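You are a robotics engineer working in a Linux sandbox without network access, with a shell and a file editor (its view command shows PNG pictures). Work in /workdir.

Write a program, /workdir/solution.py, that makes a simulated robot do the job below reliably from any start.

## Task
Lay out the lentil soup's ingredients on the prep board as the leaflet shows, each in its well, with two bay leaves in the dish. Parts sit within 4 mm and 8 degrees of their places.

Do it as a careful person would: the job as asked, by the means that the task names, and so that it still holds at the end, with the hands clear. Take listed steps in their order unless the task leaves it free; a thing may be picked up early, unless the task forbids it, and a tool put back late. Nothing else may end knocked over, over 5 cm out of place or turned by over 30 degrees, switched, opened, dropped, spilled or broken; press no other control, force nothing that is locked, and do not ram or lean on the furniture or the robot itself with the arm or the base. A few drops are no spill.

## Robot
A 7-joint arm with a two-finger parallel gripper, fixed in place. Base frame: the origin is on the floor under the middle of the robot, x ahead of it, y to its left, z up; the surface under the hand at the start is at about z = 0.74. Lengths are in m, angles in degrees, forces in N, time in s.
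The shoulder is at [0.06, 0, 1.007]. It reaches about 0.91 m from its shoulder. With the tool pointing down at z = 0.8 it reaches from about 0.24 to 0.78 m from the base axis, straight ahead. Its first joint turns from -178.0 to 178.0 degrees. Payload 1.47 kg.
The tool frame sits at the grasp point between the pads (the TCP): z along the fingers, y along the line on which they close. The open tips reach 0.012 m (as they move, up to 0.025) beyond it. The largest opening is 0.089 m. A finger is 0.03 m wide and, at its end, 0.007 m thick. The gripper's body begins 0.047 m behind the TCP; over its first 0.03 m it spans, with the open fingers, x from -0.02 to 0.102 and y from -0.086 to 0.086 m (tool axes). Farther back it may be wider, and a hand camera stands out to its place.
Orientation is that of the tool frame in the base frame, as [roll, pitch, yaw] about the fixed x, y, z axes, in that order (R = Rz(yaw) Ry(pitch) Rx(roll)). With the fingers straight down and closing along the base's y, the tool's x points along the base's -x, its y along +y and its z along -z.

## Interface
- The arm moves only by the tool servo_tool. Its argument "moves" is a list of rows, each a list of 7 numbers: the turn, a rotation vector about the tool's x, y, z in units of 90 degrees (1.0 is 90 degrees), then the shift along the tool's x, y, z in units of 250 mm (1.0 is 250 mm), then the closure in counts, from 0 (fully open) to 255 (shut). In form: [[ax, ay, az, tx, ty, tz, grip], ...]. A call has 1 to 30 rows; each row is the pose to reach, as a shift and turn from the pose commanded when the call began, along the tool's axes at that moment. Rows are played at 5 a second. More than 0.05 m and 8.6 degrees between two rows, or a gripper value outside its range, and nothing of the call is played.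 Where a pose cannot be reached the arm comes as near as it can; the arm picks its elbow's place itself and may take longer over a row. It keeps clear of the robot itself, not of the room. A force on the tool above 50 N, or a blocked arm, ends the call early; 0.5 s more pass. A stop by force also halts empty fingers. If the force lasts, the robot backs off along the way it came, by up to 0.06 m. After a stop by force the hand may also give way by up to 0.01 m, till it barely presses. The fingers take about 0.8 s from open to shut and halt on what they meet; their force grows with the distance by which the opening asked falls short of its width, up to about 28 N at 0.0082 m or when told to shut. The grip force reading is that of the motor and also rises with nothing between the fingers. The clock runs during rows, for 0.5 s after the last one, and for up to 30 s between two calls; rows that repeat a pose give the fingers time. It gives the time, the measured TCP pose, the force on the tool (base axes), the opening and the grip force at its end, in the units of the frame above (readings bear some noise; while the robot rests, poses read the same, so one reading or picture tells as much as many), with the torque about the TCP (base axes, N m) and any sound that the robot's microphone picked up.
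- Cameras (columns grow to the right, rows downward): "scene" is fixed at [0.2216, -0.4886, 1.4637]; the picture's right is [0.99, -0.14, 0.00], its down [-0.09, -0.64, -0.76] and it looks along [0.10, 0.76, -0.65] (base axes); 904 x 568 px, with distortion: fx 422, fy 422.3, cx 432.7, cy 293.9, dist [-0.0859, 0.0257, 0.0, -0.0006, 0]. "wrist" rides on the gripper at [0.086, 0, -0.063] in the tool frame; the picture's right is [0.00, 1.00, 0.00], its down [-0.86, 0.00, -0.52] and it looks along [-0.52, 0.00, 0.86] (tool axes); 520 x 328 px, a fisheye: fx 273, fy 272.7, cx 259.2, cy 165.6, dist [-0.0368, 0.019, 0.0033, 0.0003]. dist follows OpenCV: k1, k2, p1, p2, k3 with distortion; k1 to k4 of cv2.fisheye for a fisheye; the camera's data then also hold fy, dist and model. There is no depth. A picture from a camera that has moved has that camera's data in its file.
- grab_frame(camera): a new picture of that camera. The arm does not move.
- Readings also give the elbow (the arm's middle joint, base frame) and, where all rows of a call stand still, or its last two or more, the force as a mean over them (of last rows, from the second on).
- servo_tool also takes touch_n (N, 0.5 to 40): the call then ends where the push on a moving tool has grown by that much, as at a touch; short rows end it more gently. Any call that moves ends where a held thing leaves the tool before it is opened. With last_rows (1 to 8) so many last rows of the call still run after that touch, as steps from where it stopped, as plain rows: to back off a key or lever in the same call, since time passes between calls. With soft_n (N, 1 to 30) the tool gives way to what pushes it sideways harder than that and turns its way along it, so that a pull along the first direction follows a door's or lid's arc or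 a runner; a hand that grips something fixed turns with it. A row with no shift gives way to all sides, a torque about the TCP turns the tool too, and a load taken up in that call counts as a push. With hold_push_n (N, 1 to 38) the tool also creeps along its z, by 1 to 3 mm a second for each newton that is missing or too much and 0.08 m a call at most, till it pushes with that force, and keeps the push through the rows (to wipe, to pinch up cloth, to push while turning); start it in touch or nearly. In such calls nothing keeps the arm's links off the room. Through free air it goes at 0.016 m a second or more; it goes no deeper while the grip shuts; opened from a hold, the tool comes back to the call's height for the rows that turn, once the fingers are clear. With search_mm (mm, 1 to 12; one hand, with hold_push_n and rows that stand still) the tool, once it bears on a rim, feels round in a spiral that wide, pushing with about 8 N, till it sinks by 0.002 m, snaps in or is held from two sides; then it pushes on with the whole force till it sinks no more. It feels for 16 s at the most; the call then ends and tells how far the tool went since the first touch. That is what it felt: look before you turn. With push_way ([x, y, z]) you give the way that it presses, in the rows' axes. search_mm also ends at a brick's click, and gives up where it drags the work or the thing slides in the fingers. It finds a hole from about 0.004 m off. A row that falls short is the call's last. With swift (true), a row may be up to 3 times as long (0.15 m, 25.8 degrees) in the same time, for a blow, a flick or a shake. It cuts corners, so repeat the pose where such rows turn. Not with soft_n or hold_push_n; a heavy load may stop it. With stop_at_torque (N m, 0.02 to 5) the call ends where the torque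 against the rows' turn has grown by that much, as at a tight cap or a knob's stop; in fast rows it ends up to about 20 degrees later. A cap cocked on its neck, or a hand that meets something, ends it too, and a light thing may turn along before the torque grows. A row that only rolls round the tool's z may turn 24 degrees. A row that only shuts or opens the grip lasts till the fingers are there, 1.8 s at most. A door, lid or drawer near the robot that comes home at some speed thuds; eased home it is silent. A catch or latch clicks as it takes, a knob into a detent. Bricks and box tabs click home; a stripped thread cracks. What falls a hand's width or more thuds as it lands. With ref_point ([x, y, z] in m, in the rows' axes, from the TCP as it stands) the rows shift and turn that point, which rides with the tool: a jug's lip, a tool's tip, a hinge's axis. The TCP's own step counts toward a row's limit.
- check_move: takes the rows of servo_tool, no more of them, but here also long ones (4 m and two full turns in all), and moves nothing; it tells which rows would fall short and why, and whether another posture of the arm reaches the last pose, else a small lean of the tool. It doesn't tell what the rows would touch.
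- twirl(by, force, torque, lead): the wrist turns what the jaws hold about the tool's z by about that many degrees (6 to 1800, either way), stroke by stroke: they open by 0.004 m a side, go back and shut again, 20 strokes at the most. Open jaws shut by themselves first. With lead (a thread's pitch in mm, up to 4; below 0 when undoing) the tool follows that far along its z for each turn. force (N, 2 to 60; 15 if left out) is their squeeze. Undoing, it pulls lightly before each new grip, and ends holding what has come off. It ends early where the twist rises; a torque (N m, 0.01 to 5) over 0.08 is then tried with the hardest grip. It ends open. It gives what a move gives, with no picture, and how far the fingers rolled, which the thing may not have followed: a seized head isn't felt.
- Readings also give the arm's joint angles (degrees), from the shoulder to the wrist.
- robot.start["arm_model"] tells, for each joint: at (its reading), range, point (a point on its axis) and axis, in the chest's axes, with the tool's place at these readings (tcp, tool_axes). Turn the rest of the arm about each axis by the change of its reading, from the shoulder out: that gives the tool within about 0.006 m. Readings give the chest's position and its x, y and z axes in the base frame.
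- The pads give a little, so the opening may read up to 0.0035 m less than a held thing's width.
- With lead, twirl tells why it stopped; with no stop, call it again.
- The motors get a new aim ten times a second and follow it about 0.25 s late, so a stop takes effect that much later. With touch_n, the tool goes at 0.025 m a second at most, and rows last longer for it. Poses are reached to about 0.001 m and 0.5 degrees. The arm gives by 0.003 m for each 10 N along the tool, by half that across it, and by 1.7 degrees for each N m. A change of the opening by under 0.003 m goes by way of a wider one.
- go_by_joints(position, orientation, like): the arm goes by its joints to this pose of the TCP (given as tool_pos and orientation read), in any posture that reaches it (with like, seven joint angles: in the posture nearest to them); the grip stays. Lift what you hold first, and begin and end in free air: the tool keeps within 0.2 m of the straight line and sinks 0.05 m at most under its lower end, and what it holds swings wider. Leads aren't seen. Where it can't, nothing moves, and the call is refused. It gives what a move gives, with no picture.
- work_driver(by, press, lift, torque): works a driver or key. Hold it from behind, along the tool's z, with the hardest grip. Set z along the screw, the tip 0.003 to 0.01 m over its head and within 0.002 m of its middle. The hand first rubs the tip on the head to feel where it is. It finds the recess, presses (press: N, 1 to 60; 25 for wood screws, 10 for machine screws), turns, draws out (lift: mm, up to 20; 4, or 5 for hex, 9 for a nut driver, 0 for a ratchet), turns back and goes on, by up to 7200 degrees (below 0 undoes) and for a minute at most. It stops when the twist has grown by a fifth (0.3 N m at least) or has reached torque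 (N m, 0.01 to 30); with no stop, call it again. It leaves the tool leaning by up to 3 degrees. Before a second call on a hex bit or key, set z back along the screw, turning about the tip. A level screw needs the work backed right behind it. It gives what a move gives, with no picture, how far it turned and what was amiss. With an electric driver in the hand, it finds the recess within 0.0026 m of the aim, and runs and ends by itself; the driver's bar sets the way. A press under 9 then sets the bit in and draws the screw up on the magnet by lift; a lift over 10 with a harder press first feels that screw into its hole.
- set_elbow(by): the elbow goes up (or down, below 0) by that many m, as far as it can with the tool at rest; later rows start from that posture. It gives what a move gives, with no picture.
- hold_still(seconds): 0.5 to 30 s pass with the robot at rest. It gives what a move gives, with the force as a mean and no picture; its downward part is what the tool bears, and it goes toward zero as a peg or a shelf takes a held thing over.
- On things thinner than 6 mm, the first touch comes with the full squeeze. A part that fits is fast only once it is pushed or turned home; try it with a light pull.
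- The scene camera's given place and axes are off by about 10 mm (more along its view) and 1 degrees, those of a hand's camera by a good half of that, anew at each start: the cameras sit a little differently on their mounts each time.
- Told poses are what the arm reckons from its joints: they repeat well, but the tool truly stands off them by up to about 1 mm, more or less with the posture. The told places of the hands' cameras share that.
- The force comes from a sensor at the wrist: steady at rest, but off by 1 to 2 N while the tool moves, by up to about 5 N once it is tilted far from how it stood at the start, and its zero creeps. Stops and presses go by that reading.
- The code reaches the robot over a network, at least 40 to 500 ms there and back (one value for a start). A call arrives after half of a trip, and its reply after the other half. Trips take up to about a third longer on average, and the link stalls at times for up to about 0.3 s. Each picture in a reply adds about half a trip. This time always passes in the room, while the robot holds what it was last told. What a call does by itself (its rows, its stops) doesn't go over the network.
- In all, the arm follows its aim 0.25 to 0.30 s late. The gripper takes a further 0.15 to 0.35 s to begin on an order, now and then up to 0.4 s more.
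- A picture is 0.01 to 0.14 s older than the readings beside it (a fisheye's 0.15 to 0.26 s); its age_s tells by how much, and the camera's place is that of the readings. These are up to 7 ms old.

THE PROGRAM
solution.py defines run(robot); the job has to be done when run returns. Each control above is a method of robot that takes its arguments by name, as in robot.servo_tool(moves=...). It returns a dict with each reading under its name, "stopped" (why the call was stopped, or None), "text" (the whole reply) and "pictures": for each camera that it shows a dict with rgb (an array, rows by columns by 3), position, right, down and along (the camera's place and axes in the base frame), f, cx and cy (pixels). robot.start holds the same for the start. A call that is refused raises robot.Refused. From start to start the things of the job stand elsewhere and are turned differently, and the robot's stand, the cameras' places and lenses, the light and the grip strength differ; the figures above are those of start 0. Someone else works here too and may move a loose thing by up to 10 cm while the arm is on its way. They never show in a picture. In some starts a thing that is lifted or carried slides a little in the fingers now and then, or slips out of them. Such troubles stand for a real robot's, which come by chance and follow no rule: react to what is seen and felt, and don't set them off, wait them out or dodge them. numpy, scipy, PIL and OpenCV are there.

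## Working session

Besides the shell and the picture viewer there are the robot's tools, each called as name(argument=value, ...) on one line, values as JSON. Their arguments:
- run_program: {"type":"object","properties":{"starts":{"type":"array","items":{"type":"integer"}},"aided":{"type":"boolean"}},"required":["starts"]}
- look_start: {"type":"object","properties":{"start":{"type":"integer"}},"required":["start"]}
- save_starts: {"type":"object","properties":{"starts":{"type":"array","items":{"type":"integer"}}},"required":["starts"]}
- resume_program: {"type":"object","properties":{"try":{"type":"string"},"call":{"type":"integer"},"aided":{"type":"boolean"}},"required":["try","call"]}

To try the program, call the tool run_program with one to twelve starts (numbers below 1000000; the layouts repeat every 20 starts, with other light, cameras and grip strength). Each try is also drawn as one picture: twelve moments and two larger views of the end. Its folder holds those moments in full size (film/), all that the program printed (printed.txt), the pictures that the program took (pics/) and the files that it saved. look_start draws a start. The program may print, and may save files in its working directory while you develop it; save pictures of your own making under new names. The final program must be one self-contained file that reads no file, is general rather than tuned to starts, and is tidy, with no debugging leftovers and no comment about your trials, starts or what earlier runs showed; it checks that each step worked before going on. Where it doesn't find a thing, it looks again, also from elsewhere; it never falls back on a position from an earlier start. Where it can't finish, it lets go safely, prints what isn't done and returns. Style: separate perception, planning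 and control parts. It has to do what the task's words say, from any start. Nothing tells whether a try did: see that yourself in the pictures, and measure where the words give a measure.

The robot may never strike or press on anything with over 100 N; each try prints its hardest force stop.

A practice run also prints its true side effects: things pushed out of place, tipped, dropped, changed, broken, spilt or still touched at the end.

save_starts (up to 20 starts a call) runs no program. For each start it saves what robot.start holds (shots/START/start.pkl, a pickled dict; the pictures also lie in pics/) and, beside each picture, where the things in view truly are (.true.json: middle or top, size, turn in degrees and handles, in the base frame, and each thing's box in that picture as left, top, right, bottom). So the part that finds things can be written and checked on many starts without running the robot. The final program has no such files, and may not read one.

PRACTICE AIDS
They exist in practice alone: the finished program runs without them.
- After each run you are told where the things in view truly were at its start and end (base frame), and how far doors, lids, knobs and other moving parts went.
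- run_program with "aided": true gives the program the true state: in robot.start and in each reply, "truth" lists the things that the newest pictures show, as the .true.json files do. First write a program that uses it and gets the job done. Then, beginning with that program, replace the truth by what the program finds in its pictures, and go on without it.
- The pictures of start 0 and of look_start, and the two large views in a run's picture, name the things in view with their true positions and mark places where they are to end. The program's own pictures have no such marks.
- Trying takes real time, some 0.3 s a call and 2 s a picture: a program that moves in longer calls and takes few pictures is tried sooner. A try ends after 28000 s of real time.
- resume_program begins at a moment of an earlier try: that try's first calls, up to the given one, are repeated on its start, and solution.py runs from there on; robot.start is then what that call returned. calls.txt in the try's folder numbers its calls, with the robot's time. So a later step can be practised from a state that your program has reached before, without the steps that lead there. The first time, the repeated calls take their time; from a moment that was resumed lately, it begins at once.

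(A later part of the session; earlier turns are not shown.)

```bash
cd /workdir/dev && cat p2_scene.py p2_marks.py
```

```text
# =============================================================================
# Perception: the scene, as far as it is known.
# =============================================================================

class Thing:
    """A thing of the kit.  Its goal is in the board's frame, its place (None while unknown) in the base frame."""

    def __init__(self, name):
        self.name, self.kind = name, name.split()[-1]
        self.shape, self.goal, self.place, self.roll = SHAPES[self.kind], None, None, 0.0
        if name in WELLS:
            self.goal = pose([*WELLS[name][:2], -WELL_DEPTH - self.shape.low[2]] + EY * TO_WALL * (name == "sausage"))
        elif name in LEAF_PLACES:
            self.goal = pose(LEAF_PLACES[name])

    @property
    def middle(self):
        return self.place[:3, 3]

    @property
    def tilt(self):
        return angle_between(self.place[:3, 2], EZ)

    @property
    def in_rack(self):
        return self.kind == "leaf" and (self.place is None or self.tilt > 60)

    @property
    def is_round(self):
        """Whether it looks the same however it is turned about its axis."""
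        return self.kind in ("tomato", "onion", "dish")

    @property
    def is_turned(self):
        """Whether its outline does."""
        return self.is_round or bool(self.shape.label)


class Terrain:
    """Heights on a grid in the board's frame: of the ground, and of the things and the leaflet on it."""

    PITCH, HALF = 0.002, np.array([0.62, 0.42])
    GRID = level_grid(np.zeros(3), HALF, PITCH)
    GROUND = ground_height(GRID).astype(np.float32)
    RIMS = cv2.dilate(GROUND, np.ones((3, 3)))
    LEAFLET = np.clip((GRID[..., 1] - 0.185) * np.tan(np.radians(60)) - 0.032, -1, 0.24).astype(np.float32)

    def __init__(self, board, things):
        self.into, self.tops, self.grown = inverse(board), self.LEAFLET.copy(), {}
        for thing in things:
            np.maximum.at(self.tops, *self.locate(apply(thing.place, thing.shape.cloud)))
        self.tops = cv2.morphologyEx(self.tops, cv2.MORPH_CLOSE, np.ones((3, 3)))
        self.surface = np.maximum(self.GROUND, self.tops)

    def locate(self, points):
        """The grid cells of points of the base frame, and their heights in the board's frame."""
        local = apply(self.into, points)
        cells = np.rint((np.clip(local[..., :2], -self.HALF, self.HALF) + self.HALF) / self.PITCH).astype(int)
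        return (cells[..., 1], cells[..., 0]), local[..., 2].astype(np.float32)

    def heights(self, margin, with_ground):
        """The heights of the things, or of all, grown sideways by a margin."""
        if (margin, with_ground) not in self.grown:
            disc = cv2.getStructuringElement(cv2.MORPH_ELLIPSE, (2 * round(margin / self.PITCH) + 1,) * 2)
            self.grown[margin, with_ground] = cv2.dilate(self.surface if with_ground else self.tops, disc)
        return self.grown[margin, with_ground]

    def headroom(self, points, margin=0.0, with_ground=True):
        """How high points are over whatever lies within a margin of them."""
        cells, height = self.locate(points)
        return height - self.heights(margin, with_ground)[cells]

    def free_ground(self, near, radius):
        """Points of the ground round a point that have nothing on them."""
        points = (self.GRID + EZ * self.GROUND[..., None])[::3, ::3][(self.tops < self.GROUND)[::3, ::3]]
        points = apply(inverse(self.into), points)
        return points[np.linalg.norm(points[:, :2] - near[:2], axis=1) < radius]

    def clear_of_ground(self, points):
        cells, height = self.locate(points)
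        return height - self.RIMS[cells]

    def hidden(self, points, eye):
        """Which points can't be seen from the eye."""
        steps = np.array([3, 6, 10, 15, 22, 31, 43, 58, 76])[:, None] * MM
        return self.headroom(points[..., None, :] + unit(eye - points)[..., None, :] * steps).min(-1) < -MM


SURE, LIKELY, FAINT = 0.45, 0.28, 0.08  # qualities of a fit
# How far a thing may be off its expected pose, along and about x, y and z.
AT_REST = np.array([0.005, 0.005, 0.0005, 0.5, 0.5, 10])
TUMBLED = np.array([0.005, 0.005, 0.005, 8, 8, 8])
SHIFTED = np.array([0.005, 0.005, 0.005, 0.05, 0.05, 0.05])
IN_HAND = np.array([0.001, 0.0007, 0.004, 0.05, 0.05, 0.05])
IN_SLOT = np.array([0.0007, 0.0007, 0.0005, 0.5, 1, 0.5])
NUDGED = np.array([0.001, 0.001, 0.0003, 0.05, 0.05, 0.2])
ANY_TURNS = Rotation.random(12000, random_state=0).as_matrix()
# The turns about x, from the usual posture, in which things also come to rest.
TUMBLES = {"jar": [90], "coriander": [90], "cumin": [90], "oregano": [90], "squash": [102]}


class Scene:
    """The board and the things, kept up to date from the hand camera's pictures."""

    def __init__(self):
        self.camera, self.board = Camera(), None
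        self.parts = [Thing(name) for name in (*WELLS, *LEAF_PLACES)]
        self.rack, self.dish = Thing("rack"), self.parts[len(WELLS) - 1]
        self.things = [Thing("paprika"), self.rack] + self.parts

    def terrain(self, without=None):
        return Terrain(self.board, [t for t in self.things if t is not without and t.place is not None])

    def spot_board(self, view, guess):
        """Looks for the board near a guess, in a picture from above."""
        score, board = board_candidates(view, guess[:3, 3], 0.36, 0.004, 1)[0]
        self.camera.error[:] = 0
        self.board, support = fit_board([view], board, (0.003, 0.003, 1e-4, 0.01, 0.01, 3), (12, 8, 5, 3), True)
        beside = level_grid(-EZ * BOARD_THICKNESS, (0.22, 0.16), 0.004).reshape(-1, 3)
        pixels = view.project(apply(self.board, beside[box_distance(beside, BOARD_HALF) > 0.015]))
        if score < 0.45 or support.mean() < 0.5:
            return False
        self.camera.grey = np.median(sample(view.rgb, pixels)[sample(view.usable, pixels) > 0.99], axis=0)
        return True

    def calibrate(self, views):
        """Fits the board and the camera's error to pictures from several sides."""
        for reaches in ((14, 10, 6, 3), (3, 2, 2)):
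            self.board, support = fit_board(views, self.board, (0.01, 0.01, 0.005, 0.05, 0.05, 3), reaches, True)
        return support.mean() > 0.5

    def track_board(self, view):
        """Where a picture shows that the board has been pushed, moves it and the things on it along."""
        _, stayed = fit_board([view], self.board, NUDGED, (3, 2))
        board, moved = fit_board([view], self.board, (0.01, 0.01, 1e-5, 0.001, 0.001, 2), (16, 10, 6, 3, 2))
        if moved.sum() > max(60, 0.4 * len(moved)) and moved.mean() > stayed.mean() + 0.15:
            self.move_board(board)

    def move_board(self, board):
        for thing in self.things:
            if thing.place is not None and box_distance(apply(inverse(self.board), thing.middle), BOARD_HALF) < 0:
                thing.place = board @ inverse(self.board) @ thing.place
        self.board = board

    def board_in(self, views):
        """The board's pose as these pictures show it, which is free of the arm's small errors there."""
        return fit_board(views, self.board, NUDGED, (4, 2))[0]

    def fit_at_rest(self, thing, views, place, hidden):
        """The fit of a thing that rests as at this pose, and near it."""
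        spread = AT_REST * (1, 1, 1, 1, 1, 0.001 if thing.is_turned and place[2, 2] > 0.9 else 1)
        seeds = scatter(place[None], (0.004, 0.004, 0, 0, 0, 0), 60, np.random.default_rng(0))
        starts = place, search_pose(thing.shape, views, seeds, (0.002, 0.002, 0, 0, 0, 0), hidden)
        return best_fit(fit_shape(thing.shape, views, start, spread, hidden) for start in starts)

    def follow(self, thing, view):
        """Fits a thing that rests near its last place; tells whether it is there."""
        fit = self.fit_at_rest(thing, [view], thing.place, self.terrain(thing).hidden)
        if fit.quality > LIKELY:
            self.adopt(thing, fit.place, [view], 9)
        return fit.quality > LIKELY

    def postures(self, thing):
        """For each way in which a thing rests, its rotations at the yaws that look different."""
        return [self.board[:3, :3] @ turn(np.outer([0] if thing.is_turned and not tumble else range(0, 360, 15), EZ))
                @ turn(EX * tumble) for tumble in (0, *TUMBLES.get(thing.kind, ()))]

    def search(self, thing, views):
        """Fits of a thing on the free ground that these pictures show, the best first."""
        terrain, fits = self.terrain(thing), []
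        for view, rotations in itertools.product(views, self.postures(thing)):
            cells = terrain.free_ground(view.eye, 0.24)
            if thing is self.rack:  # it has the board's colour
                cells = cells[box_distance(apply(terrain.into, cells), BOARD_HALF) > 0.02]
            for seeds in rough_poses(thing.shape, view, cells, rotations, 3):
                place = search_pose(thing.shape, [view], seeds, (0.004, 0.004, 0, 0, 0, 10 * (len(rotations) > 1)))
                if terrain.headroom(place[:3, 3], with_ground=False) > 0:
                    place, quality = self.fit_at_rest(thing, [view], place, terrain.hidden)
                    alone = 1 - paint_scores(thing.shape, place[None], [view])[1][0] ** 2
                    fits.append(Fit(place, quality * alone * min(1.25 * share_seen(thing.shape, place, view, terrain.hidden), 1)))
        return sorted(fits, key=lambda fit: -fit.quality)

    def is_taken(self, thing, place):
        """Whether a thing's twin is known to be at this pose."""
        return any(other.place is not None and gap(other.place, place)[0] < 0.008
                   for other in self.parts if other.kind == thing.kind and other is not thing)

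    def slots(self):
        """The poses of leaves that stand upright in the rack's slots."""
        rack = self.rack.place @ pose(yaw=180 * (self.rack.place[:3, 0] @ self.board[:3, 0] < 0))
        return [rack @ pose(slot, turn(EY * -90) @ turn(EZ * SLOT_TWIST)) for slot in RACK_SLOTS]

    def search_rack(self, leaf, views):
        """Looks for a leaf that stands or leans in a free slot of the rack; tells whether it is found."""
        hidden = self.terrain(leaf).hidden
        for slot in self.slots():
            if not self.is_taken(leaf, slot):
                starts = [slot @ pose([-0.020, 0, 0], turn(EY * lean)) @ pose([0.020, 0, 0]) for lean in SLOT_LEANS]
                fit = best_fit(fit_shape(leaf.shape, views, start, IN_SLOT, hidden, self.board[:3, :3]) for start in starts)
                if fit.quality > LIKELY:
                    leaf.place = fit.place
                    return True
        return False

    def fit_freely(self, thing, views, hidden):
        """The fit of a thing near its last place that may have turned over, or lean on something."""
        shape, random, starts = thing.shape, np.random.default_rng(0), [thing.place]
        for rotations in self.postures(thing):
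            seeds = np.array([pose(thing.middle, rotation) for rotation in rotations])
            starts.append(search_pose(shape, views, scatter(seeds, TUMBLED * 1.5, 1000 // len(seeds), random), TUMBLED, hidden))
        if not shape.dots:
            fits = [fit_shape(shape, views, start, TUMBLED, hidden) for start in starts]
            for reaches in ((9, 6, 4, 3, 2), (6, 4, 3, 2), (3, 2, 2)):
                fits.append(fit_shape(shape, views, best_fit(fits).place, TUMBLED, hidden, reaches=reaches))
            return best_fit(fits)
        place = best_fit(fit_shape(shape, views, start, SHIFTED, hidden) for start in starts).place
        starts = [pose(place[:3, 3], thing.place[:3, :3])] + rough_turns(shape, place, views, ANY_TURNS, 10)
        rated = [fit_by_dots(shape, views, start, hidden) for start in starts]
        return max(rated, key=lambda item: item[0].quality * (1 + 3 * item[1]) + 0.03 * (item is rated[0]))[0]

    def settled(self, thing, place):
        """The nearest pose at which a thing rests on level ground."""
        up = place[2, :3]
        ups = [turn(EX * tumble)[2] for tumble in (0, *TUMBLES.get(thing.kind, ()))]
        if thing.is_turned:
            ups = ups @ turn(EZ * (90 - bearing(up)))
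        rotation = place[:3, :3] @ turn_between(max(ups, key=up.dot), up)
        ground = self.board[2, 3] + ground_height(apply(inverse(self.board), place[None, :3, 3]))[0]
        return pose([*place[:2, 3], ground - np.min(thing.shape.spots @ rotation[2])], rotation)

    def examine(self, thing, views, needed=LIKELY):
        """Fits a thing near its last place, however it lies, to pictures from two sides; tells whether it is there."""
        hidden = self.terrain(thing).hidden
        fit = self.fit_freely(thing, views, hidden)
        resting = self.settled(thing, fit.place)
        if thing.kind != "potato":
            starts = [start for start in (thing.place, resting)
                      if not thing.shape.dots or angle_between(start[2, :3], fit.place[2, :3]) < 15]
            sunk = np.min(apply(fit.place, thing.shape.spots)[:, 2]) < np.min(apply(resting, thing.shape.spots)[:, 2]) - 0.004
            fit = best_fit([Fit(fit.place, 0 if sunk else fit.quality / 1.15)]
                           + [self.fit_at_rest(thing, views, start, hidden) for start in starts])
        if fit.quality <= needed or self.is_taken(thing, fit.place):
            return False
        thing.place = turn_to_label(thing.shape, fit.place, views) if thing.shape.label else fit.place
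        return True

    def adopt(self, thing, place, views, reach):
        """Takes a pose as the thing's place, turned about the vertical to the thing's marks."""
        if thing.shape.label:
            place = turn_to_label(thing.shape, place, views)
        elif thing.kind == "potato":
            rotations = turn(np.outer(np.arange(-reach, reach + 0.1, 0.5), EZ)) @ place[:3, :3]
            place = turn_to_dots(thing.shape, place, views, rotations)[0]
        thing.place = place

    def measure_roll(self, thing, views):
        """Notes if the sausage has rolled, from the bend of its upper outline in low pictures from both sides."""
        def lower_half(points, _):
            return points[..., 2] < thing.middle[2] + 0.004

        place, axes = thing.place, thing.place[:3, :3]
        for _ in range(2):
            place = fit_shape(thing.shape, views, place, (0.003, 0.003, 0.003, 20, 0.5, 3), lower_half, axes, (3, 2)).place
        roll = turn_vector(self.board[:3, :3].T @ place[:3, :3])[0]
        thing.place = self.settled(thing, place)
        thing.roll = np.clip(roll, -11, 11) if abs(roll) > 7 else 0.0

    def gone(self, view, near):
        """The things near a given one that this picture should show and doesn't."""
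        things = []
        for thing in self.things:
            if thing.place is not None and thing.kind != "leaf" and 0 < np.linalg.norm(thing.middle - near.middle) < 0.2:
                hidden = self.terrain(thing).hidden
                if (share_seen(thing.shape, thing.place, view, hidden) > 0.7
                        and paint_scores(thing.shape, thing.place[None], [view], hidden=hidden)[0] < 0.2):
                    things.append(thing)
        return things

    def in_hand(self, thing, view, tool, grip):
        """The fit of a thing between the fingers, in the tool's frame; it may have slid down from this grip."""
        hidden, axes = self.terrain(thing).hidden, turn(EZ * (bearing(tool[:3, 1]) - 90))
        fits = [fit_shape(thing.shape, [view], shifted(tool @ grip, -EZ * slide), IN_HAND, hidden, axes, (4, 3, 2))
                for slide in (0, 0.004, 0.008, 0.012)]
        place, quality = max(fits, key=lambda fit: fit.quality + 0.02 * (fit is fits[0]))
        place[:2, 3] = (place[:2, 3] + (tool @ grip)[:2, 3]) / 2
        return Fit(inverse(tool) @ place, quality)

    def misfit(self, thing, board):
        """How far a thing is from its goal: distance, turn about the vertical, and tilt."""
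        off = inverse(board @ thing.goal) @ thing.place
        yaw = 0 if thing.is_round else abs(turn_vector(off[:3, :3])[2])
        return np.array([np.linalg.norm(off[:3, 3]), yaw, angle_between(off[:3, 2], EZ)])


FAINT_DOT = 0.07


def dot_map(shape, place, view):
    """How much each pixel inside a shape's outline looks like one of its dots."""
    inside = np.zeros_like(view.usable)
    cv2.fillConvexPoly(inside, cv2.convexHull(view.project(apply(place, 0.93 * shape.corners)).astype(np.int32)), 1)
    inside *= view.usable
    size = shape.dots.size * view.focal[0] / np.linalg.norm(view.eye - place[:3, 3])
    shade = np.log(view.rgb + 8) @ np.float32(shape.dots.mix) * inside
    fine, coarse = (cv2.GaussianBlur(shade, (0, 0), s) / (cv2.GaussianBlur(inside, (0, 0), s) + 1e-3)
                    for s in (0.8 * size, 3 * size))
    return (fine - coarse) * inside


def dot_scores(shape, places, views, maps):
    """For each pose, above 0 where the shape's dots show in the pictures, and below where they should and don't."""
    dots, sums = carried(places, shape.dots.points), 0
    for view, shown in zip(views, maps):
        pixels = view.project(dots)
        facing = np.sum(unit(dots - places[:, None, :3, 3]) * unit(view.eye - dots), -1)
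        weights = np.clip((facing - 0.25) / 0.3, 0, 1) * sample(view.usable, pixels)
        sums = sums + np.array([np.sum(weights * (sample(shown, pixels) - FAINT_DOT), 1), weights.sum(1)])
    return sums[0] / (sums[1] + 0.25 * len(views) * np.sqrt(len(shape.dots.points)))


def with_rotations(place, rotations):
    places = np.tile(place, (len(rotations), 1, 1))
    places[:, :3, :3] = rotations
    return places


def turn_to_dots(shape, place, views, rotations):
    """The pose with that one of these rotations at which the shape's dots match best, and its score."""
    places = with_rotations(place, rotations)
    scores = dot_scores(shape, places, views, [dot_map(shape, place, view) for view in views])
    return places[scores.argmax()], scores.max()


def rough_turns(shape, place, views, rotations, count):
    """A few poses with rotations out of these, well apart, at which the shape's dots lie near dots in the pictures."""
    disc = cv2.getStructuringElement(cv2.MORPH_ELLIPSE, (7, 7))
    places, found = with_rotations(place, rotations), []
    places = places[np.argsort(-dot_scores(shape, places, views, [cv2.dilate(dot_map(shape, place, view), disc) for view in views]))]
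    while len(places) and len(found) < count:
        found.append(places[0])
        dots = carried(places, shape.dots.points)
        places = places[np.linalg.norm(dots - dots[0], axis=-1).mean(1) > 0.008]
    return found


def fit_by_dots(shape, views, place, hidden):
    """The fit near a pose, with the outline giving the place and the dots the turn; and the dots' score."""
    random = np.random.default_rng(0)
    for spread in (6, 3, 1.2):
        place, score = turn_to_dots(shape, place, views, turn(random.normal(size=(500, 3)) * spread) @ place[:3, :3])
        place, quality = fit_shape(shape, views, place, SHIFTED, hidden, reaches=(3, 2))
    return Fit(place, quality), score


def turn_to_label(shape, place, views):
    """The pose turned about its axis, by a right angle at most, so that x runs along the label's lines."""
    radius, _, height = shape.label[0][0]
    grid = level_grid(EZ * height, (radius, radius), 0.5 * MM)
    inside = np.hypot(grid[..., 0], grid[..., 1]) < radius - 1.5 * MM
    ink = np.zeros(inside.sum())
    for view in views:
        pixels = view.project(apply(place, grid))
        if angle_between(place[:3, 2], view.eye - place[:3, 3]) < 55 and sample(view.usable, pixels[inside]).min() > 0.99:
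            shade = np.log(sample(view.rgb, pixels).mean(-1) + 8)
            ink += cv2.morphologyEx(shade, cv2.MORPH_BLACKHAT, np.ones((9, 9)))[inside]
    ink -= ink.mean()
    angles, lines = np.arange(-90, 90), np.arange(-radius, radius, 0.7 * MM)
    near = np.exp(-(((grid[inside] @ turn(np.outer(angles, EZ))[:, :, 1].T)[..., None] - lines) / (0.8 * MM)) ** 2)
    scores = np.sum(np.einsum("k,kal->al", ink, near) ** 2 / (near.sum(0) + 1), axis=1)
    clear = scores.max() > 2 * np.median(scores) and ink.std() > 0.03
    return place @ pose(yaw=angles[scores.argmax()]) if clear else place
```

```bash
cd /workdir/dev && cat p1_models.py p1_shapes.py dev_tail.py x3.py build.py
```

```text
# =============================================================================
# The kit: the board's drawing, and the shapes and colours of the things.
# =============================================================================

TABLE_HEIGHT = 0.740
BOARD_HALF = (0.180, 0.125)
BOARD_THICKNESS = 0.020
WELL_DEPTH = 0.012
SLATE_HALF = (0.440, 0.170)
SLATE_THICKNESS = 0.012
BOARD_HEIGHT = TABLE_HEIGHT + SLATE_THICKNESS + BOARD_THICKNESS

# Wells as (x, y, half length, half width, corner radius) in mm, in the leaflet's order.  The board's
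# frame has its origin in the middle of the top face and its y toward the leaflet.
WELLS = {name: np.array(figures) * MM for name, figures in {
    "jar": (-135, 82, 29, 29, 29),
    "coriander": (100, 82, 21, 21, 21),
    "cumin": (25, 82, 21, 21, 21),
    "oregano": (-50, 82, 21, 21, 21),
    "tomato": (-62, 0, 28.5, 28.5, 28.5),
    "onion": (-135, 0, 25, 25, 25),
    "first potato": (8, 6, 27, 27, 27),
    "second potato": (78, 16, 27, 27, 27),
    "squash": (27, -82, 45, 26, 0),
    "sausage": (-100, -82, 70, 19, 0),
    "dish": (127, -70, 42, 42, 42)}.items()}
LEAF_PLACES = {"first leaf": (0.127, -0.059, -0.006), "second leaf": (0.127, -0.081, -0.006)}
TO_WALL = 0.0018  # the sausage rolls easily toward its outer side, so that side is laid by the well's wall
RACK_SLOTS = ((-0.020, 0, 0.022), (0.020, 0, 0.022))  # the middles of upright leaves, in the rack's frame
SLOT_LEANS, SLOT_TWIST = (-12.5, 0, 12.5), -2.0


def box_distance(points, half, corner=0.0):
    """The signed distance of points of a plane from a rectangle with rounded corners."""
    q = np.abs(points[..., :2]) - half + corner
    return np.linalg.norm(np.maximum(q, 0), axis=-1) + np.minimum(q.max(-1), 0) - corner


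def ground_height(points):
    """The height of board, slate or table under points of the board's frame."""
    on_board = box_distance(points, BOARD_HALF) < 0
    height = np.where(box_distance(points, SLATE_HALF) < 0, 0.0, -SLATE_THICKNESS) - BOARD_THICKNESS * ~on_board
    for well in WELLS.values():
        height[box_distance(points[..., :2] - well[:2], well[2:4], well[4]) < 0] = -WELL_DEPTH
    return height


def ring(count):
    angles = np.linspace(0, 2 * np.pi, count, endpoint=False)
    return np.c_[np.cos(angles), np.sin(angles), np.zeros(count)]


def board_edges():
    """Points on the edges of the board's top face, with the directions that lead off the face."""
    points, normals = [], []
    for figures, sign in [(w, -1) for w in WELLS.values()] + [(np.r_[0, 0, BOARD_HALF, 0], 1)]:
        middle, half = np.r_[figures[:2], 0], np.r_[figures[2:4], 0]
        if figures[4]:
            outward = ring(32)
            points.append(middle + outward * half)
            normals.append(sign * outward)
            continue
        for outward in ring(4):
            along = np.cross(EZ, outward)
            shares = np.linspace(-0.88, 0.88, int(abs(along @ half) / 0.005) + 2)
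            points.append(middle + (outward + np.outer(shares, along)) * half)
            normals.append(np.tile(sign * outward, (len(shares), 1)))
    return np.vstack(points) - EZ * 0.5 * MM, np.vstack(normals)


class Shape:
    """A thing's skin: a grid of points in mm whose rows are closed loops, with a paint for each point.

    Overlapping runs of rows make convex pieces.  A label is a disc on the top face: radius, height and the paint round it.
    """

    def __init__(self, grid, paints, run=None, label=None, dots=None):
        self.grid = grid = grid * MM
        run = run or len(grid)
        self.pieces = [grid[first:first + run].reshape(-1, 3) for first in range(0, len(grid) - run + 1, run // 2)]
        self.label = label and (lathe([label[:2]], 40)[0] * MM, label[2])
        self.dots = dots
        self.cloud = ndimage.zoom(np.concatenate([grid, grid[:, :1]], 1), (3, 4, 1), order=1).reshape(-1, 3)
        self.low, self.high = grid.min((0, 1)), grid.max((0, 1))
        self.corners = grid.reshape(-1, 3)[np.unique(np.argmax(grid.reshape(-1, 3) @ directions(120).T, axis=0))]
        beside = np.roll(grid, -1, 1)
        middles = ((grid + beside)[1:] + (grid + beside)[:-1]).reshape(-1, 3) / 4
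        facets = np.cross(beside[1:] - grid[:-1], beside[:-1] - grid[1:]).reshape(-1, 3) / 2
        areas = np.linalg.norm(facets, axis=1)
        chosen = np.random.default_rng(0).permutation(np.searchsorted(
            np.cumsum(areas), (np.arange(SKIN_SPOTS) + 0.5) * areas.sum() / SKIN_SPOTS))
        self.spots = middles[chosen]
        self.normals = unit(facets[chosen]) * np.sign(np.sum(facets * middles))
        self.spot_paints = np.broadcast_to(paints, grid.shape[:2])[1:].ravel()[chosen]
        self.paints = tuple(sorted(set(self.spot_paints) - {ANY}))


# Small marks on a skin: their places and size, and the mix of red, green and blue in which they stand out.
Dots = collections.namedtuple("Dots", "points size mix")
SKIN_SPOTS = 600
ANY = "any"


def directions(count):
    """Directions spread evenly over the sphere."""
    height, angle = np.linspace(-1, 1, count), np.arange(count) * np.pi * (3 - np.sqrt(5))
    return np.c_[np.sqrt(1 - height ** 2)[:, None] * np.c_[np.cos(angle), np.sin(angle)], height]


def lathe(profile, count=47):
    """The grid of a body turned about z, from rows of (radius, height)."""
    profile = np.array(profile, float)
    return profile[:, None, :1] * ring(count) + profile[:, None, 1:] * EZ


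def smooth(rows, count):
    """A smooth curve through the rows."""
    return CubicSpline(np.linspace(0, 1, len(rows)), rows)(np.linspace(0, 1, count))


def turned(*rows, label=None):
    """A body turned about z, from rows of (radius, height, the paint that leads up to them)."""
    profile, paints = [rows[0][:2]], [rows[0][2]]
    for before, row in zip(rows, rows[1:]):
        count = int(np.hypot(row[0] - before[0], row[1] - before[1]) / 4) + 1
        profile += list(np.linspace(before[:2], row[:2], count + 1)[1:])
        paints += [row[2]] * count
    return Shape(lathe(profile), np.array(paints)[:, None], label=label)


def tin(paint):
    return turned((0, -19, ANY), (19, -19, ANY), (19.8, -18, paint), (19.8, 18, paint), (18.7, 19, paint),
                  (15, 19, paint), (0, 19, ANY), label=(14.9, 19, paint))


def bulb(profile, paint, crown):
    return Shape(lathe(np.maximum(smooth(profile, 31), (0, -21.5))), paint, dots=crown)


def potato():
    """A lumpy body whose radius is a polynomial of the direction."""
    angles = np.linspace(0, np.pi, 31)
    way = lathe(np.c_[np.sin(angles), -np.cos(angles)])
    powers = [p for p in itertools.product(range(5), repeat=3) if sum(p) in (3, 4)]
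    terms = (1.0, -3.0, -2.2, 2.4, -3.9, 4.3, 0.6, -0.7, 0.1, 2.9, -0.3, 1.6, -3.0, 0.3, 1.4, 0.0, -2.1, 4.8, 0.2,
             -4.7, 5.1, 0.1, -0.3, 0.2, 4.6)
    eyes = [(-16.4, -16.2, -0.2), (2.2, -20.1, 2.1), (-4.7, 20.2, 3.5), (-14.4, 14.4, 7.1), (-15.8, -12.2, 10.4),
            (6.9, 16.8, 10.6), (16.3, 9.2, 12.8), (10.3, -12.0, 15.8)]
    radius = 21 + sum(term * np.prod(way ** power, -1) for term, power in zip(terms, powers))
    return Shape(way * radius[..., None], "potato", dots=Dots(np.array(eyes) * MM, 1.3 * MM, (-1, 0, 0)))


def sausage():
    """Bent, with the tied tip toward -x and the outer side toward +y."""
    stations = [(0, -58.5), (7.9, -57), (11.6, -53), *[(13.8, x) for x in range(-44, 52, 10)],
                (13.6, 57), (10.3, 60), (0, 61)]
    grid = lathe(stations, 23)[..., [2, 0, 1]]
    angle, radius = grid[..., 0] / 290, 290 + grid[..., 1]
    return Shape(np.dstack([radius * np.sin(angle), radius * np.cos(angle) - 287.3, grid[..., 2]]), "sausage", 4)


def squash():
    """A wedge of a hollow fruit along x, lying on one cut face, with the other toward -y."""
    steps, angles = np.linspace(0, np.pi, 25), np.radians(np.linspace(0, 78, 11))
    x, arc = -41.3 * np.cos(steps), np.c_[np.cos(angles), 0.97 * np.sin(angles)]
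    outer = (smooth([49.7, 46.6, 41.5, 40.3, 44.8], 25) * np.sin(steps))[:, None, None] * arc
    inner = 21 * np.sqrt(np.maximum(1 - (x / 26) ** 2, 0))[:, None, None] * arc[::-2]
    faces = [np.linspace(a, b, 5, axis=1)[:, 1:-1] for a, b in ((outer[:, -1], inner[:, 0]), (inner[:, -1], outer[:, 0]))]
    loops = np.concatenate([outer, faces[0], inner, faces[1]], 1) + (-20.7, -20)
    paints = ["rind"] * 10 + ["flesh"] * 4 + [ANY] * 5 + ["flesh"] * 4
    return Shape(np.dstack([np.broadcast_to(x[:, None], loops.shape[:2]), loops]), paints, 5)


def leaf():
    """Flat, with the stalk toward -x."""
    half = smooth([1.0, 7.0, 9.8, 10.3, 9.1, 5.6, 0.7], 25)[:, None]
    loops = np.broadcast_arrays(np.linspace(-30, 30, 25)[:, None], half * ring(16)[:, 0], 0.6 * ring(16)[:, 1])
    return Shape(np.dstack(loops), "leaf")


def rack():
    """The block with two slots that the leaves stand in."""
    corners = np.array([(-1, -1), (1, -1), (1, 1), (-1, 1), (-1, -1)]) * (39.8, 19.8)
    loop = np.vstack([np.linspace(a, b, 6, endpoint=False) for a, b in zip(corners, corners[1:])])
    rows = [(1, z) for z in np.linspace(-13, 13, 5)] + [(scale, 13) for scale in (0.75, 0.5, 0.25, 0)]
    return Shape(np.array([np.c_[loop * scale, np.full(len(loop), z)] for scale, z in [(0, -13)] + rows]), "wood")


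SHAPES = {
    "jar": turned((0, -43, ANY), (25, -43, ANY), (28, -40, "lentils"), (28, 24, "lentils"), (28, 31, ANY),
                  (27.8, 41.5, "gold"), (26.4, 42.8, "gold"), (22, 42.8, "gold"), (0, 42.8, "paper"), label=(22, 42.8, "gold")),
    "coriander": tin("yellow"),
    "cumin": tin("blue"),
    "oregano": tin("green"),
    "paprika": tin("red"),
    "tomato": bulb([(0, -21), (12.5, -21.3), (23, -14), (25.9, -1), (21.6, 12), (11.5, 19.5), (0, 20.8)],
                   "tomato", Dots(EZ[None] * 20.3 * MM, 2 * MM, (0, 1, -0.6))),
    "onion": bulb([(0, -21.5), (11.5, -20), (19.7, -11.5), (24.7, 0), (22.4, 12.7), (12.5, 21.2), (0, 22.5)],
                  "onion", Dots(EZ[None] * 24 * MM, 2.5 * MM, (-1, 0, 0))),
    "potato": potato(),
    "squash": squash(),
    "sausage": sausage(),
    "dish": turned((0, -14.5, ANY), (32, -14.5, ANY), (34, -10, "china"), (46.7, 12, "china"), (46.7, 13.6, "china"),
                   (44, 13.6, "china"), (33, -10.5, "china"), (0, -10.5, "china")),
    "leaf": leaf(),
    "rack": rack()}

# Paints as ranges of hue (degrees), saturation and lightness, with the slate as the neutral grey.
PAINTS = {
    "blue": ((-145, -80), (0.14, 2.0), (-3, 0.5)),
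    "red": ((0, 10), (0.50, 1.25), (-3, 1)),
    "tomato": ((8, 36), (0.90, 2.0), (-3, 1)),
    "potato": ((10, 31), (0.60, 1.0), (-3, 1)),
    "sausage": ((19, 44), (0.62, 1.45), (-3, 1)),
    "onion": ((46, 63), (0.22, 0.55), (-0.8, 2)),
    "lentils": ((48, 66), (0.22, 0.65), (-1.0, 1)),
    "wood": ((45, 68), (0.40, 0.95), (-1.2, 1)),
    "flesh": ((61, 70), (0.66, 1.2), (-1.0, 1)),
    "gold": ((66, 77), (0.52, 1.4), (-1.2, 2)),
    "yellow": ((71, 87), (0.70, 3.0), (-2, 2)),
    "leaf": ((69, 90), (0.17, 0.45), (-1.0, 1)),
    "rind": ((73, 118), (0.18, 0.70), (-3, -0.45)),
    "green": ((86, 138), (0.42, 1.3), (-3, 1)),
    "paper": ((45, 70), (0.07, 0.22), (-0.3, 2)),
    "china": ((-180, 180), (0.0, 0.10), (0.25, 2))}


# ---- development logging ----
import pickle, traceback, time
LOG = open('log.txt', 'w'); PICS = []; DEV = {'job': None, 'truth': {}, 'tag': '', 'cur': None}
KINDS_T = {'lentil jar':'jar','salad tomato':'tomato','pearl onion':'onion','baby potato':'potato','squash quarter':'squash','sausage link':'sausage','herb dish':'dish','fresh bay leaf':'leaf','cumin tin':'cumin','coriander tin':'coriander','oregano tin':'oregano','paprika tin':'paprika'}
def log(*a):
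    j = DEV['job']; print('%6.1f' % (j.arm.reading['clock'] if j else 0), *a, file=LOG, flush=True)
def rel(P):
    Q = inverse(DEV['job'].scene.board) @ P
    return '(%.1f %.1f %.1f y%.0f t%.0f)' % (*Q[:3, 3] * 1000, bearing(Q[:3, 0]), angle_between(Q[:3, 2], EZ))
def true_of(thing, near):
    ts = [t for t in DEV['truth'] if KINDS_T.get(t['name']) == thing.kind]
    if not ts: return ''
    t = min(ts, key=lambda t: np.linalg.norm(near - t['centre'])); B = DEV['job'].scene.board
    c = np.array(t['centre']) - EZ * .0045 * (thing.kind == 'onion')
    return 'TRUE(%.1f %.1f %.1f y%.0f t%.0f)' % (*apply(inverse(B), c) * 1000, wrap(t['yaw'] - bearing(B[:3, 0])), t['tilt'])
def patch(cls, name, after=None, before=None):
    f = getattr(cls, name)
    def g(self, *a, **k):
        if before: before(self, *a, **k)
        old = DEV['tag']
        if cls is Job and name != 'look': DEV['tag'] = name
        try: r = f(self, *a, **k)
        except Trouble as t:
            if not getattr(t, 'seen', 0): t.seen = 1; log('TROUBLE in', name, t)
            raise
        finally: DEV['tag'] = old
        if after: after(self, r, *a, **k)
        return r
    setattr(cls, name, g)
def _picture(self, camera):
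    f = self.robot.grab_frame(camera=camera); DEV['truth'] = f.get('truth') or []
    j = DEV['job']; p = f['pictures'][camera]
    if camera == 'wrist':
        PICS.append(dict(tag=DEV['tag'], pic={**p, 'rgb': cv2.imencode('.png', p['rgb'])[1]}, tool=self.tool, width=self.width, truth=DEV['truth'], cur=DEV['cur'], clock=self.reading['clock'],
                         places={t.name: t.place for t in j.scene.things}, load=j.load and j.load.grip, joints=self.reading['joint angles']))
        if self.reading['clock'] > DEV.get('cap', 1700): raise RuntimeError('practice time cap')
    return p
Arm.picture = _picture
def _play(self, r, tools, **k):
    o = self.reading
    if r and ('as was asked' not in r or k.get('touch_n') != 3) or o.get('heard'): log('    stop:', r and r[:70], o.get('heard'), k, 'F', o['wrist_force'])
    if 'search_mm' in k: log('    search:', o['text'][-300:].replace('\n', ' | '))
patch(Arm, 'play', _play)
patch(Arm, 'feel', lambda s, r, *a: log('    feel short %.1f' % (r * 1000), 'F', s.reading['wrist_force'], 'w', s.width))
patch(Arm, 'go_exactly', lambda s, r, T: gap(s.tool, T)[0] > .0007 and log('    residual', gap(s.tool, T)))
patch(Arm, 'grip', lambda s, r, w: log('    grip %.1f -> %.1f' % (w * 1000, s.width * 1000), s.reading['grip_force'], 'N'))
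_examine = Scene.examine
def examine(s, thing, views, needed=LIKELY):
    got = []
    ff, fr = s.fit_freely, s.fit_at_rest
    s.fit_freely = lambda *a: (got.append(ff(*a)), got[-1])[1]
    s.fit_at_rest = lambda *a: (got.append(fr(*a)), got[-1])[1]
    r = _examine(s, thing, views, needed); del s.fit_freely, s.fit_at_rest
    log('    examine #%d' % (len(PICS) - 1), thing.name, [round(float(f.quality), 2) for f in got], rel(thing.place) if r else 'NO ' + rel(best_fit(got).place), true_of(thing, thing.middle))
    return r
Scene.examine = examine
_follow = Scene.follow
def follow(s, thing, view):
    got = []; fr = s.fit_at_rest
    s.fit_at_rest = lambda *a: (got.append(fr(*a)), got[-1])[1]
    r = _follow(s, thing, view); del s.fit_at_rest
    log('    follow #%d' % (len(PICS) - 1), thing.name, '%.2f' % got[0].quality, rel(thing.place) if r else 'NO ' + rel(got[0].place), true_of(thing, thing.middle))
    return r
Scene.follow = follow
patch(Scene, 'search', lambda s, r, thing, views: log('    search #%d' % (len(PICS) - 1), thing.name, [round(float(f.quality), 2) for f in r[:3]], rel(r[0].place) if r else '', true_of(thing, r[0].place[:3, 3]) if r else ''))
patch(Scene, 'search_rack', lambda s, r, thing, views: log('    rack #%d' % (len(PICS) - 1), thing.name, rel(thing.place) + true_of(thing, thing.middle) if r else 'NO'))
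def _inhand(s, r, thing, view, tool, grip):
    d = r.place @ inverse(grip)
    log('    inhand #%d q%.2f' % (len(PICS) - 1, r.quality), np.round((r.place[:3, 3] - grip[:3, 3]) * 1000, 1), np.round(turn_vector(d[:3, :3])), rel(tool @ r.place), true_of(thing, tool[:3, 3]))
patch(Scene, 'in_hand', _inhand)
patch(Scene, 'calibrate', lambda s, r, v: log('board', np.round(s.board[:3, 3], 4), round(bearing(s.board[:3, 0]), 2), 'cam', np.round(s.camera.error * [1e3, 1e3, 1e3, 1, 1, 1], 2), s.camera.grey, r))
patch(Scene, 'board_in', lambda s, r, v: np.linalg.norm(r[:3, 3] - s.board[:3, 3]) > .0006 and log('    local board', rel(r)))
patch(Scene, 'gone', lambda s, r, *a: r and log('    GONE', [t.name for t in r]))
def _move(s, r, thing, tool, room):
    if r is None: return log('    NO PLAN')
    drop = s.scene.board @ r.target @ inverse(r.grip); tip = apply(inverse(r.grip), EZ * tip_reach(r.hold.width * MM))
    log('    plan lean %.0f/%.0f roll %.0f/%.0f tip %.1f spare %.3f' % (angle_between(r.pick[:3, 2], -EZ), angle_between(drop[:3, 2], -EZ), wrist_roll(r.pick), wrist_roll(drop), (tip[2] - thing.shape.low[2]) * 1000, s.reach.spare(r.pick)), 'target', rel(s.scene.board @ r.target))
patch(Planner, 'move', _move)
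def _start(s, thing): DEV['cur'] = thing.name; log('==', thing.name)
patch(Job, 'lay_out', lambda s, r, thing: log('  done' if r is None else '  FAILED ' + r), _start)
patch(Job, 'sits', lambda s, r, thing, views: log('    sits', r, np.round(np.multiply(s.scene.misfit(thing, s.scene.board), (1000, 1, 1)), 1)))
for _n in ('find', 'survey', 'approach', 'take', 'aim', 'set_down', 'let_go', 'find_leaves', 'find_board', 'carry', 'slide'): patch(Job, _n)
_init = Job.__init__
def _jinit(self, robot): _init(self, robot); DEV['job'] = self
Job.__init__ = _jinit
_run = run
def run(robot):
    try: globals().get('experiment', _run)(robot)
    except Exception: log(traceback.format_exc()); print(traceback.format_exc()[-600:])
    j = DEV['job']
    for t in DEV['truth']:
        if t['name'] in KINDS_T: log('END', t['name'], np.round(apply(inverse(j.scene.board), t['centre']) * 1000, 1), round(wrap(t['yaw'] - bearing(j.scene.board[:3, 0]))), t['tilt'])
    pickle.dump(dict(pics=PICS, board=j.scene.board, error=j.scene.camera.error, grey=j.scene.camera.grey), open('log.pkl', 'wb'))

def _go(self, *stations, **k):
    try: return _go0(self, *stations, **k)
    except Trouble as t:
        if 'fell short' in str(t): log('    SHORT', np.round(stations[-1][:3, 3], 3), np.round(turn_vector(stations[-1][:3, :3] @ FINGERS_DOWN)), 'gap', np.round(gap(self.tool, stations[-1]), 3), self.reading['joint angles'], self.reading['text'][:300].replace('\n', ' | '))
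        raise
_go0 = Arm.go; Arm.go = _go
patch(Scene, 'move_board', before=lambda s, b: log('    BOARD MOVED', rel(b)))
patch(Scene, 'measure_roll', lambda s, r, thing, views: log('    roll', thing.roll, rel(thing.place), true_of(thing, thing.middle)))
patch(Arm, 'swing', lambda s, r, *a: log('    swung', s.reading['joint angles']), lambda s, *a: log('    SWING from', s.reading['joint angles']))

import os
START = int(os.getcwd().split('start')[-1]) if 'start' in os.getcwd() else -1
def leaves_true():
    S = DEV['job'].scene
    return [true_of(t, t.middle) for t in S.parts[-2:] if t.place is not None]
def experiment(robot):
    j = Job(robot); a = j.arm; S = j.scene; log('start', START); DEV['cap'] = 1000
    j.find_board(); j.survey(); th = {t.name: t for t in S.things}
    j.lay_out(th['dish'])
    if START % 3 == 0:   # flipped shoulder
        T = pose(apply(S.board, (0.1, -0.08, 0.25)), hand_rotation(0)); j.travel(T, FULL_OPENING)
        a.swing(T, np.array([-154., -40, 120, 90, 60, 60, 0]))
    for k, name in enumerate(('first leaf', 'second leaf')):
        t = th[name]; DEV['cur'] = name
        if START % 4 == k:   # drop it on the way
            try:
                j.find(t); move = j.approach(t); j.take(t, move)
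                spot = [(0.27, -0.10), (0.24, -0.06), (0.02, 0.045)][START % 3]
                j.carry(shifted(S.board @ pose([*spot, 0.01]) @ LEAF_RELEASE @ inverse(move.grip), EZ * 0.02)); log('DROP'); a.grip(0.01); a.grip(0.0)
                j.aim(move)
            except Trouble as e: j.let_go()
            log('after drop', j.lay_out(t) if 0 else '')
            with contextlib.suppress(Trouble): j.find(t)
        j.lay_out(t)
    rng = np.random.default_rng(START)
    for trial in range(8):
        t = S.parts[-1 - trial // 2 % 2]; DEV['cur'] = t.name
        if t.place is None or S.misfit(t, S.board)[0] > .02: continue
        SLIDE[:] = [(1.5, {}), (3, {}), (1.5, dict(hold_push_n=3))][START % 3]
        goal = t.goal.copy()
        if trial % 2 == 0: t.goal = goal @ pose([rng.uniform(-3, 3) * MM, np.sign(goal[1, 3] + .07) * rng.uniform(2, 4) * MM, 0], yaw=rng.uniform(-9, 9))
        before = leaves_true()
        try:
            want = rel(S.board @ t.goal); frm = rel(t.place); j.slide(t); t.goal = goal; j.find(t)
            log('SLIDE', SLIDE, t.name, 'from', frm, 'want', want, 'got', rel(t.place), 'true', before, leaves_true())
        except Trouble as e: t.goal = goal; j.let_go()
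    j.look_down(0.1)
import sys
parts=['p0_geom.py','p1_models.py','p1_shapes.py','p2_view.py','p2_fit.py','p2_marks.py','p2_scene.py','p3_plan.py','p3_moves.py','p4_control.py']
s=''.join(open('/workdir/dev/'+p).read() for p in parts+sys.argv[1:])
open('/workdir/solution.py','w').write(s); print(len(s.splitlines()),'lines')
```

```bash
cd /workdir && ls runs | tail -14; sed -n 1,200p runs/017_start5/log.txt | cut -c1-210 | grep -v "search #" | head -150
```

```text
016_start38
016_start39
017_start0
017_start1
017_start10
017_start11
017_start2
017_start3
017_start4
017_start5
017_start6
017_start7
017_start8
017_start9
   0.0 start 5
   0.0     SWING from [68.6, -34.2, -41.5, 128.3, -22.2, 79.5, -143.1]
   6.8     swung [23.5, -12.4, -0.1, 143.2, 29.9, 22.9, -47.3]
  17.6 board [0.5327 0.2235 0.7725] -45.19 cam [-3.14 -6.53 -8.68 -0.27  0.55 -0.5 ] [79.09766 75.4375  69.1875 ] True
  63.1     examine #6 rack [0.6, 0.61, 0.6] (385.4 -114.7 -7.5 y180 t0) 
  63.1     rack #6 first leaf (369.7 -114.9 14.3 y-8 t79)TRUE(369.3 -114.1 14.8 y-5 t78)
  63.1     rack #6 second leaf (409.9 -114.7 14.2 y-7 t78)TRUE(408.9 -114.0 14.9 y-5 t78)
  63.1 == dish
  63.1     plan lean 18/18 roll -39/-51 tip 16.0 spare 0.211 target (127.0 -70.0 2.5 y-0 t0)
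  68.3     follow #7 dish 0.80 (262.5 -100.0 -5.3 y0 t0) TRUE(261.8 -98.9 -6.3 y0 t0)
  68.3     plan lean 18/18 roll -39/-51 tip 16.0 spare 0.211 target (127.0 -70.0 2.5 y-0 t0)
  74.0     feel short 1.1 F [0.2, 0.2, 0.2] w 0.0263
  75.5     inhand #8 q0.49 [-0.1 -0.1 -0. ] [ 0. -0.  0.] (262.6 -100.4 -5.2 y-0 t0) TRUE(261.8 -98.9 -6.3 y0 t0)
  77.5     grip 0.0 -> 5.8 27.3 N
  86.6     inhand #9 q0.42 [-0.3  0.3  1.1] [-0. -0.  0.] (126.5 -70.6 27.7 y0 t0) TRUE(125.2 -70.4 27.6 y0 t0)
  96.7     feel short 2.0 F [0.0, 0.5, 0.5] w 0.0058
  98.2     grip 15.8 -> 15.8 0.1 N
 109.1     examine #11 dish [0.87, 0.87, 0.86] (127.5 -70.0 2.8 y-0 t0) TRUE(126.7 -69.0 1.6 y0 t0)
 109.1     sits True [0.6 0.  0.4]
 109.1   done
 109.1 == first leaf
 118.7     examine #13 rack [0.63, 0.62, 0.62] (385.4 -114.9 -7.8 y180 t1) 
 118.7     rack #13 first leaf (369.8 -114.9 13.9 y-7 t78)TRUE(369.3 -114.1 14.8 y-5 t78)
 118.7     rack #13 second leaf (410.2 -115.1 13.6 y-7 t79)TRUE(408.9 -114.0 14.9 y-5 t78)
 118.7     sits False [250.    1.1  78.4]
 118.7     plan lean 0/45 roll 54/38 tip 0.6 spare 0.061 target (123.8 -59.0 15.2 y-0 t45)
 123.4     plan lean 0/45 roll 54/38 tip 0.6 spare 0.061 target (123.8 -59.0 15.2 y-0 t45)
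 127.4     feel short 0.5 F [0.0, 0.3, 0.2] w 0.0324
 129.1     grip 0.0 -> 2.2 23.5 N
 142.2     local board (0.6 0.3 0.1 y0 t0)
 148.8     residual (np.float64(0.0011615097427636436), np.float64(0.1923838791388614))
 152.2     feel short 0.4 F [-0.1, 0.6, 0.1] w 0.0022
 153.8     grip 8.2 -> 7.9 0.1 N
 164.9     examine #17 first leaf [0.85, 0.82, 0.45] (128.0 -59.3 -6.5 y-1 t0) TRUE(128.0 -59.1 -6.4 y-1 t3)
 164.9     sits True [1.1 1.  0.3]
 164.9   done
 176.5     examine #19 rack [0.72, 0.72, 0.72] (385.4 -114.9 -7.6 y180 t1) 
 176.5     rack #19 second leaf (410.0 -115.1 14.0 y-5 t78)TRUE(408.9 -114.0 14.9 y-5 t77)
 176.5     plan lean 0/45 roll 56/39 tip 0.6 spare 0.027 target (123.8 -81.0 15.2 y-0 t45)
 181.2     plan lean 0/45 roll 56/39 tip 0.6 spare 0.027 target (123.8 -81.0 15.2 y-0 t45)
 185.0     feel short 0.2 F [0.0, 0.3, 0.0] w 0.0324
 186.7     grip 0.0 -> 2.2 24.0 N
 207.3 DROP
 208.7     grip 10.0 -> 10.1 0.0 N
 210.3     grip 0.0 -> 0.0 22.3 N
 210.3 TROUBLE in aim it has slipped out
 212.3     grip 22.0 -> 22.0 0.0 N
 216.0 after drop 
 223.2     examine #23 second leaf [0.22, 0.75, 0.32] (36.4 40.6 1.1 y-7 t0) TRUE(35.8 41.0 1.5 y-6 t3)
 223.2 == second leaf
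 223.2     plan lean 0/0 roll -73/-53 tip -1.4 spare 0.151 target (127.0 -81.0 10.0 y-0 t0)
 226.6     follow #24 second leaf 0.89 (36.3 40.7 1.0 y-7 t0) TRUE(35.8 41.0 1.5 y-6 t3)
 226.6     plan lean 0/0 roll -73/-53 tip -1.3 spare 0.151 target (127.0 -81.0 10.0 y-0 t0)
 235.1     feel short 0.8 F [0.3, 0.5, 0.1] w 0.0403
 239.4     grip 18.5 -> 19.1 1.4 N
 240.9     grip 28.5 -> 28.1 0.0 N
 242.4     grip 17.4 -> 19.1 4.3 N
 243.8     stop: stopped in row 3: the held thing left the tool; the commanded pose is  None {} F [-0.2, 0.5, 0.0]
 243.8 TROUBLE in carry stopped in row 3: the held thing left the tool; the commanded pose is now the measured one
 245.4     grip 40.5 -> 40.0 0.0 N
 256.4     examine #26 second leaf [0.91, 0.84, 0.84] (36.3 40.4 1.4 y-4 t0) TRUE(35.8 41.0 1.5 y-4 t3)
 256.4     sits False [151.7   3.9   0.4]
 256.4     plan lean 0/0 roll 110/127 tip -1.4 spare 0.152 target (127.0 -81.0 10.0 y-0 t0)
 261.6     follow #27 second leaf 0.78 (36.7 40.8 1.3 y-4 t0) TRUE(35.8 41.0 1.5 y-4 t3)
 261.6     plan lean 0/0 roll 110/127 tip -1.4 spare 0.152 target (127.0 -81.0 10.0 y-0 t0)
 265.6     feel short 0.6 F [0.2, 0.7, 0.3] w 0.0403
 267.3     grip 18.5 -> 20.2 2.7 N
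 268.7     grip 28.5 -> 28.8 0.0 N
 270.2     grip 17.8 -> 19.1 3.5 N
 287.4     feel short 0.8 F [0.4, 0.2, 0.2] w 0.0187
 289.1     grip 22.7 -> 22.7 0.0 N
 299.5     examine #30 second leaf [0.88, 0.8, 0.67] (127.4 -81.1 -6.4 y0 t0) TRUE(127.4 -81.0 -6.4 y0 t3)
 299.5     sits True [0.5 0.3 0.4]
 299.5   done
 310.2     stop: stopped in row 9: the force on the tool changed by as much as was aske None {'touch_n': 1.5} F [0.5, 0.3, 0.1]
 310.2     feel short 4.2 F [0.5, 0.3, 0.1] w 0.0014
 313.8     stop: stopped in row 4: the held thing left the tool; the commanded pose is  None {} F [0.1, 0.4, 0.1]
 313.8 TROUBLE in slide stopped in row 4: the held thing left the tool; the commanded pose is now the measured one
 315.2     grip 12.2 -> 11.9 0.2 N
 327.4     stop: stopped in row 8: the force on the tool changed by as much as was aske None {'touch_n': 1.5} F [0.2, 0.3, -0.2]
 327.4     feel short 3.9 F [0.2, 0.3, -0.2] w 0.0014
 331.3     stop: stopped in row 4: the held thing left the tool; the commanded pose is  None {} F [0.1, 0.8, 0.0]
 331.3 TROUBLE in slide stopped in row 4: the held thing left the tool; the commanded pose is now the measured one
 332.7     grip 12.2 -> 11.9 0.0 N
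 343.1     stop: stopped in row 8: the force on the tool changed by as much as was aske None {'touch_n': 1.5} F [0.5, 0.6, 0.2]
 343.1     feel short 4.0 F [0.5, 0.6, 0.2] w 0.0014
 346.8     stop: stopped in row 5: the held thing left the tool; the commanded pose is  None {} F [0.1, 0.4, 0.1]
 346.8 TROUBLE in slide stopped in row 5: the held thing left the tool; the commanded pose is now the measured one
 348.3     grip 12.2 -> 11.9 0.1 N
 358.5     stop: stopped in row 8: the force on the tool changed by as much as was aske None {'touch_n': 1.5} F [0.2, 0.3, 0.6]
 358.5     feel short 3.8 F [0.2, 0.3, 0.6] w 0.0014
 362.2     stop: stopped in row 5: the held thing left the tool; the commanded pose is  None {} F [0.1, 0.5, -0.1]
 362.2 TROUBLE in slide stopped in row 5: the held thing left the tool; the commanded pose is now the measured one
 363.6     grip 12.2 -> 11.9 0.0 N
 374.4     stop: stopped in row 9: the force on the tool changed by as much as was aske None {'touch_n': 1.5} F [0.1, 0.3, 0.4]
 374.4     feel short 3.8 F [0.1, 0.3, 0.4] w 0.0014
 377.9     stop: stopped in row 5: the held thing left the tool; the commanded pose is  None {} F [0.3, 0.3, 0.3]
 377.9 TROUBLE in slide stopped in row 5: the held thing left the tool; the commanded pose is now the measured one
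 379.3     grip 12.2 -> 11.9 0.1 N
 391.5     stop: stopped in row 9: the force on the tool changed by as much as was aske None {'touch_n': 1.5} F [0.1, 0.5, 0.9]
 391.5     feel short 3.7 F [0.1, 0.5, 0.9] w 0.0007
 395.0     stop: stopped in row 4: the held thing left the tool; the commanded pose is  None {} F [0.1, 0.3, 0.1]
 395.0 TROUBLE in slide stopped in row 4: the held thing left the tool; the commanded pose is now the measured one
 396.4     grip 12.2 -> 11.9 0.0 N
 410.1     stop: stopped in row 9: the force on the tool changed by as much as was aske None {'touch_n': 1.5} F [0.2, 0.4, 0.2]
 410.1     feel short 3.6 F [0.2, 0.4, 0.2] w 0.0014
 413.9     stop: stopped in row 4: the held thing left the tool; the commanded pose is  None {} F [0.3, 0.4, 0.4]
 413.9 TROUBLE in slide stopped in row 4: the held thing left the tool; the commanded pose is now the measured one
 415.3     grip 11.4 -> 11.5 0.0 N
 427.6     residual (np.float64(0.0009591300926124494), np.float64(0.1924139920248192))
 430.3     stop: stopped in row 9: the force on the tool changed by as much as was aske None {'touch_n': 1.5} F [-0.2, 0.4, 0.8]
 430.3     feel short 3.4 F [-0.2, 0.4, 0.8] w 0.0
 434.2     stop: stopped in row 5: the held thing left the tool; the commanded pose is  None {} F [0.2, 0.4, 0.0]
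 434.2 TROUBLE in slide stopped in row 5: the held thing left the tool; the commanded pose is now the measured one
 435.6     grip 11.1 -> 11.2 0.1 N
 443.8 END sausage link [-395.9  -70.    -6.8] 86 0
 443.8 END squash quarter [-270.6  110.    -0.8] 8 0
 443.8 END baby potato [-327.2 -111.5   -0.7] 70 5
 443.8 END baby potato [-245.9  -86.5   -0.7] 105 5
 443.8 END pearl onion [-390.8   99.7    5.1] 20 0
 443.8 END salad tomato [-295.7    5.3    1.3] 0 0
 443.8 END lentil jar [254.  110.4  22.7] 0 0
 443.8 END oregano tin [394.3  31.6  -1.2] 0 0
 443.8 END cumin tin [244.5  15.6  -1.3] 0 0
 443.8 END coriander tin [343.8 115.6  -1.3] 0 0
 443.8 END herb dish [126.7 -69.    1.6] 0 0
 443.8 END fresh bay leaf [126.6 -59.1  -6.4] -6 3
 443.8 END fresh bay leaf [125.3 -81.7  -6.4] -9 3
 443.8 END paprika tin [319.4  25.7  -1.3] 0 0
```

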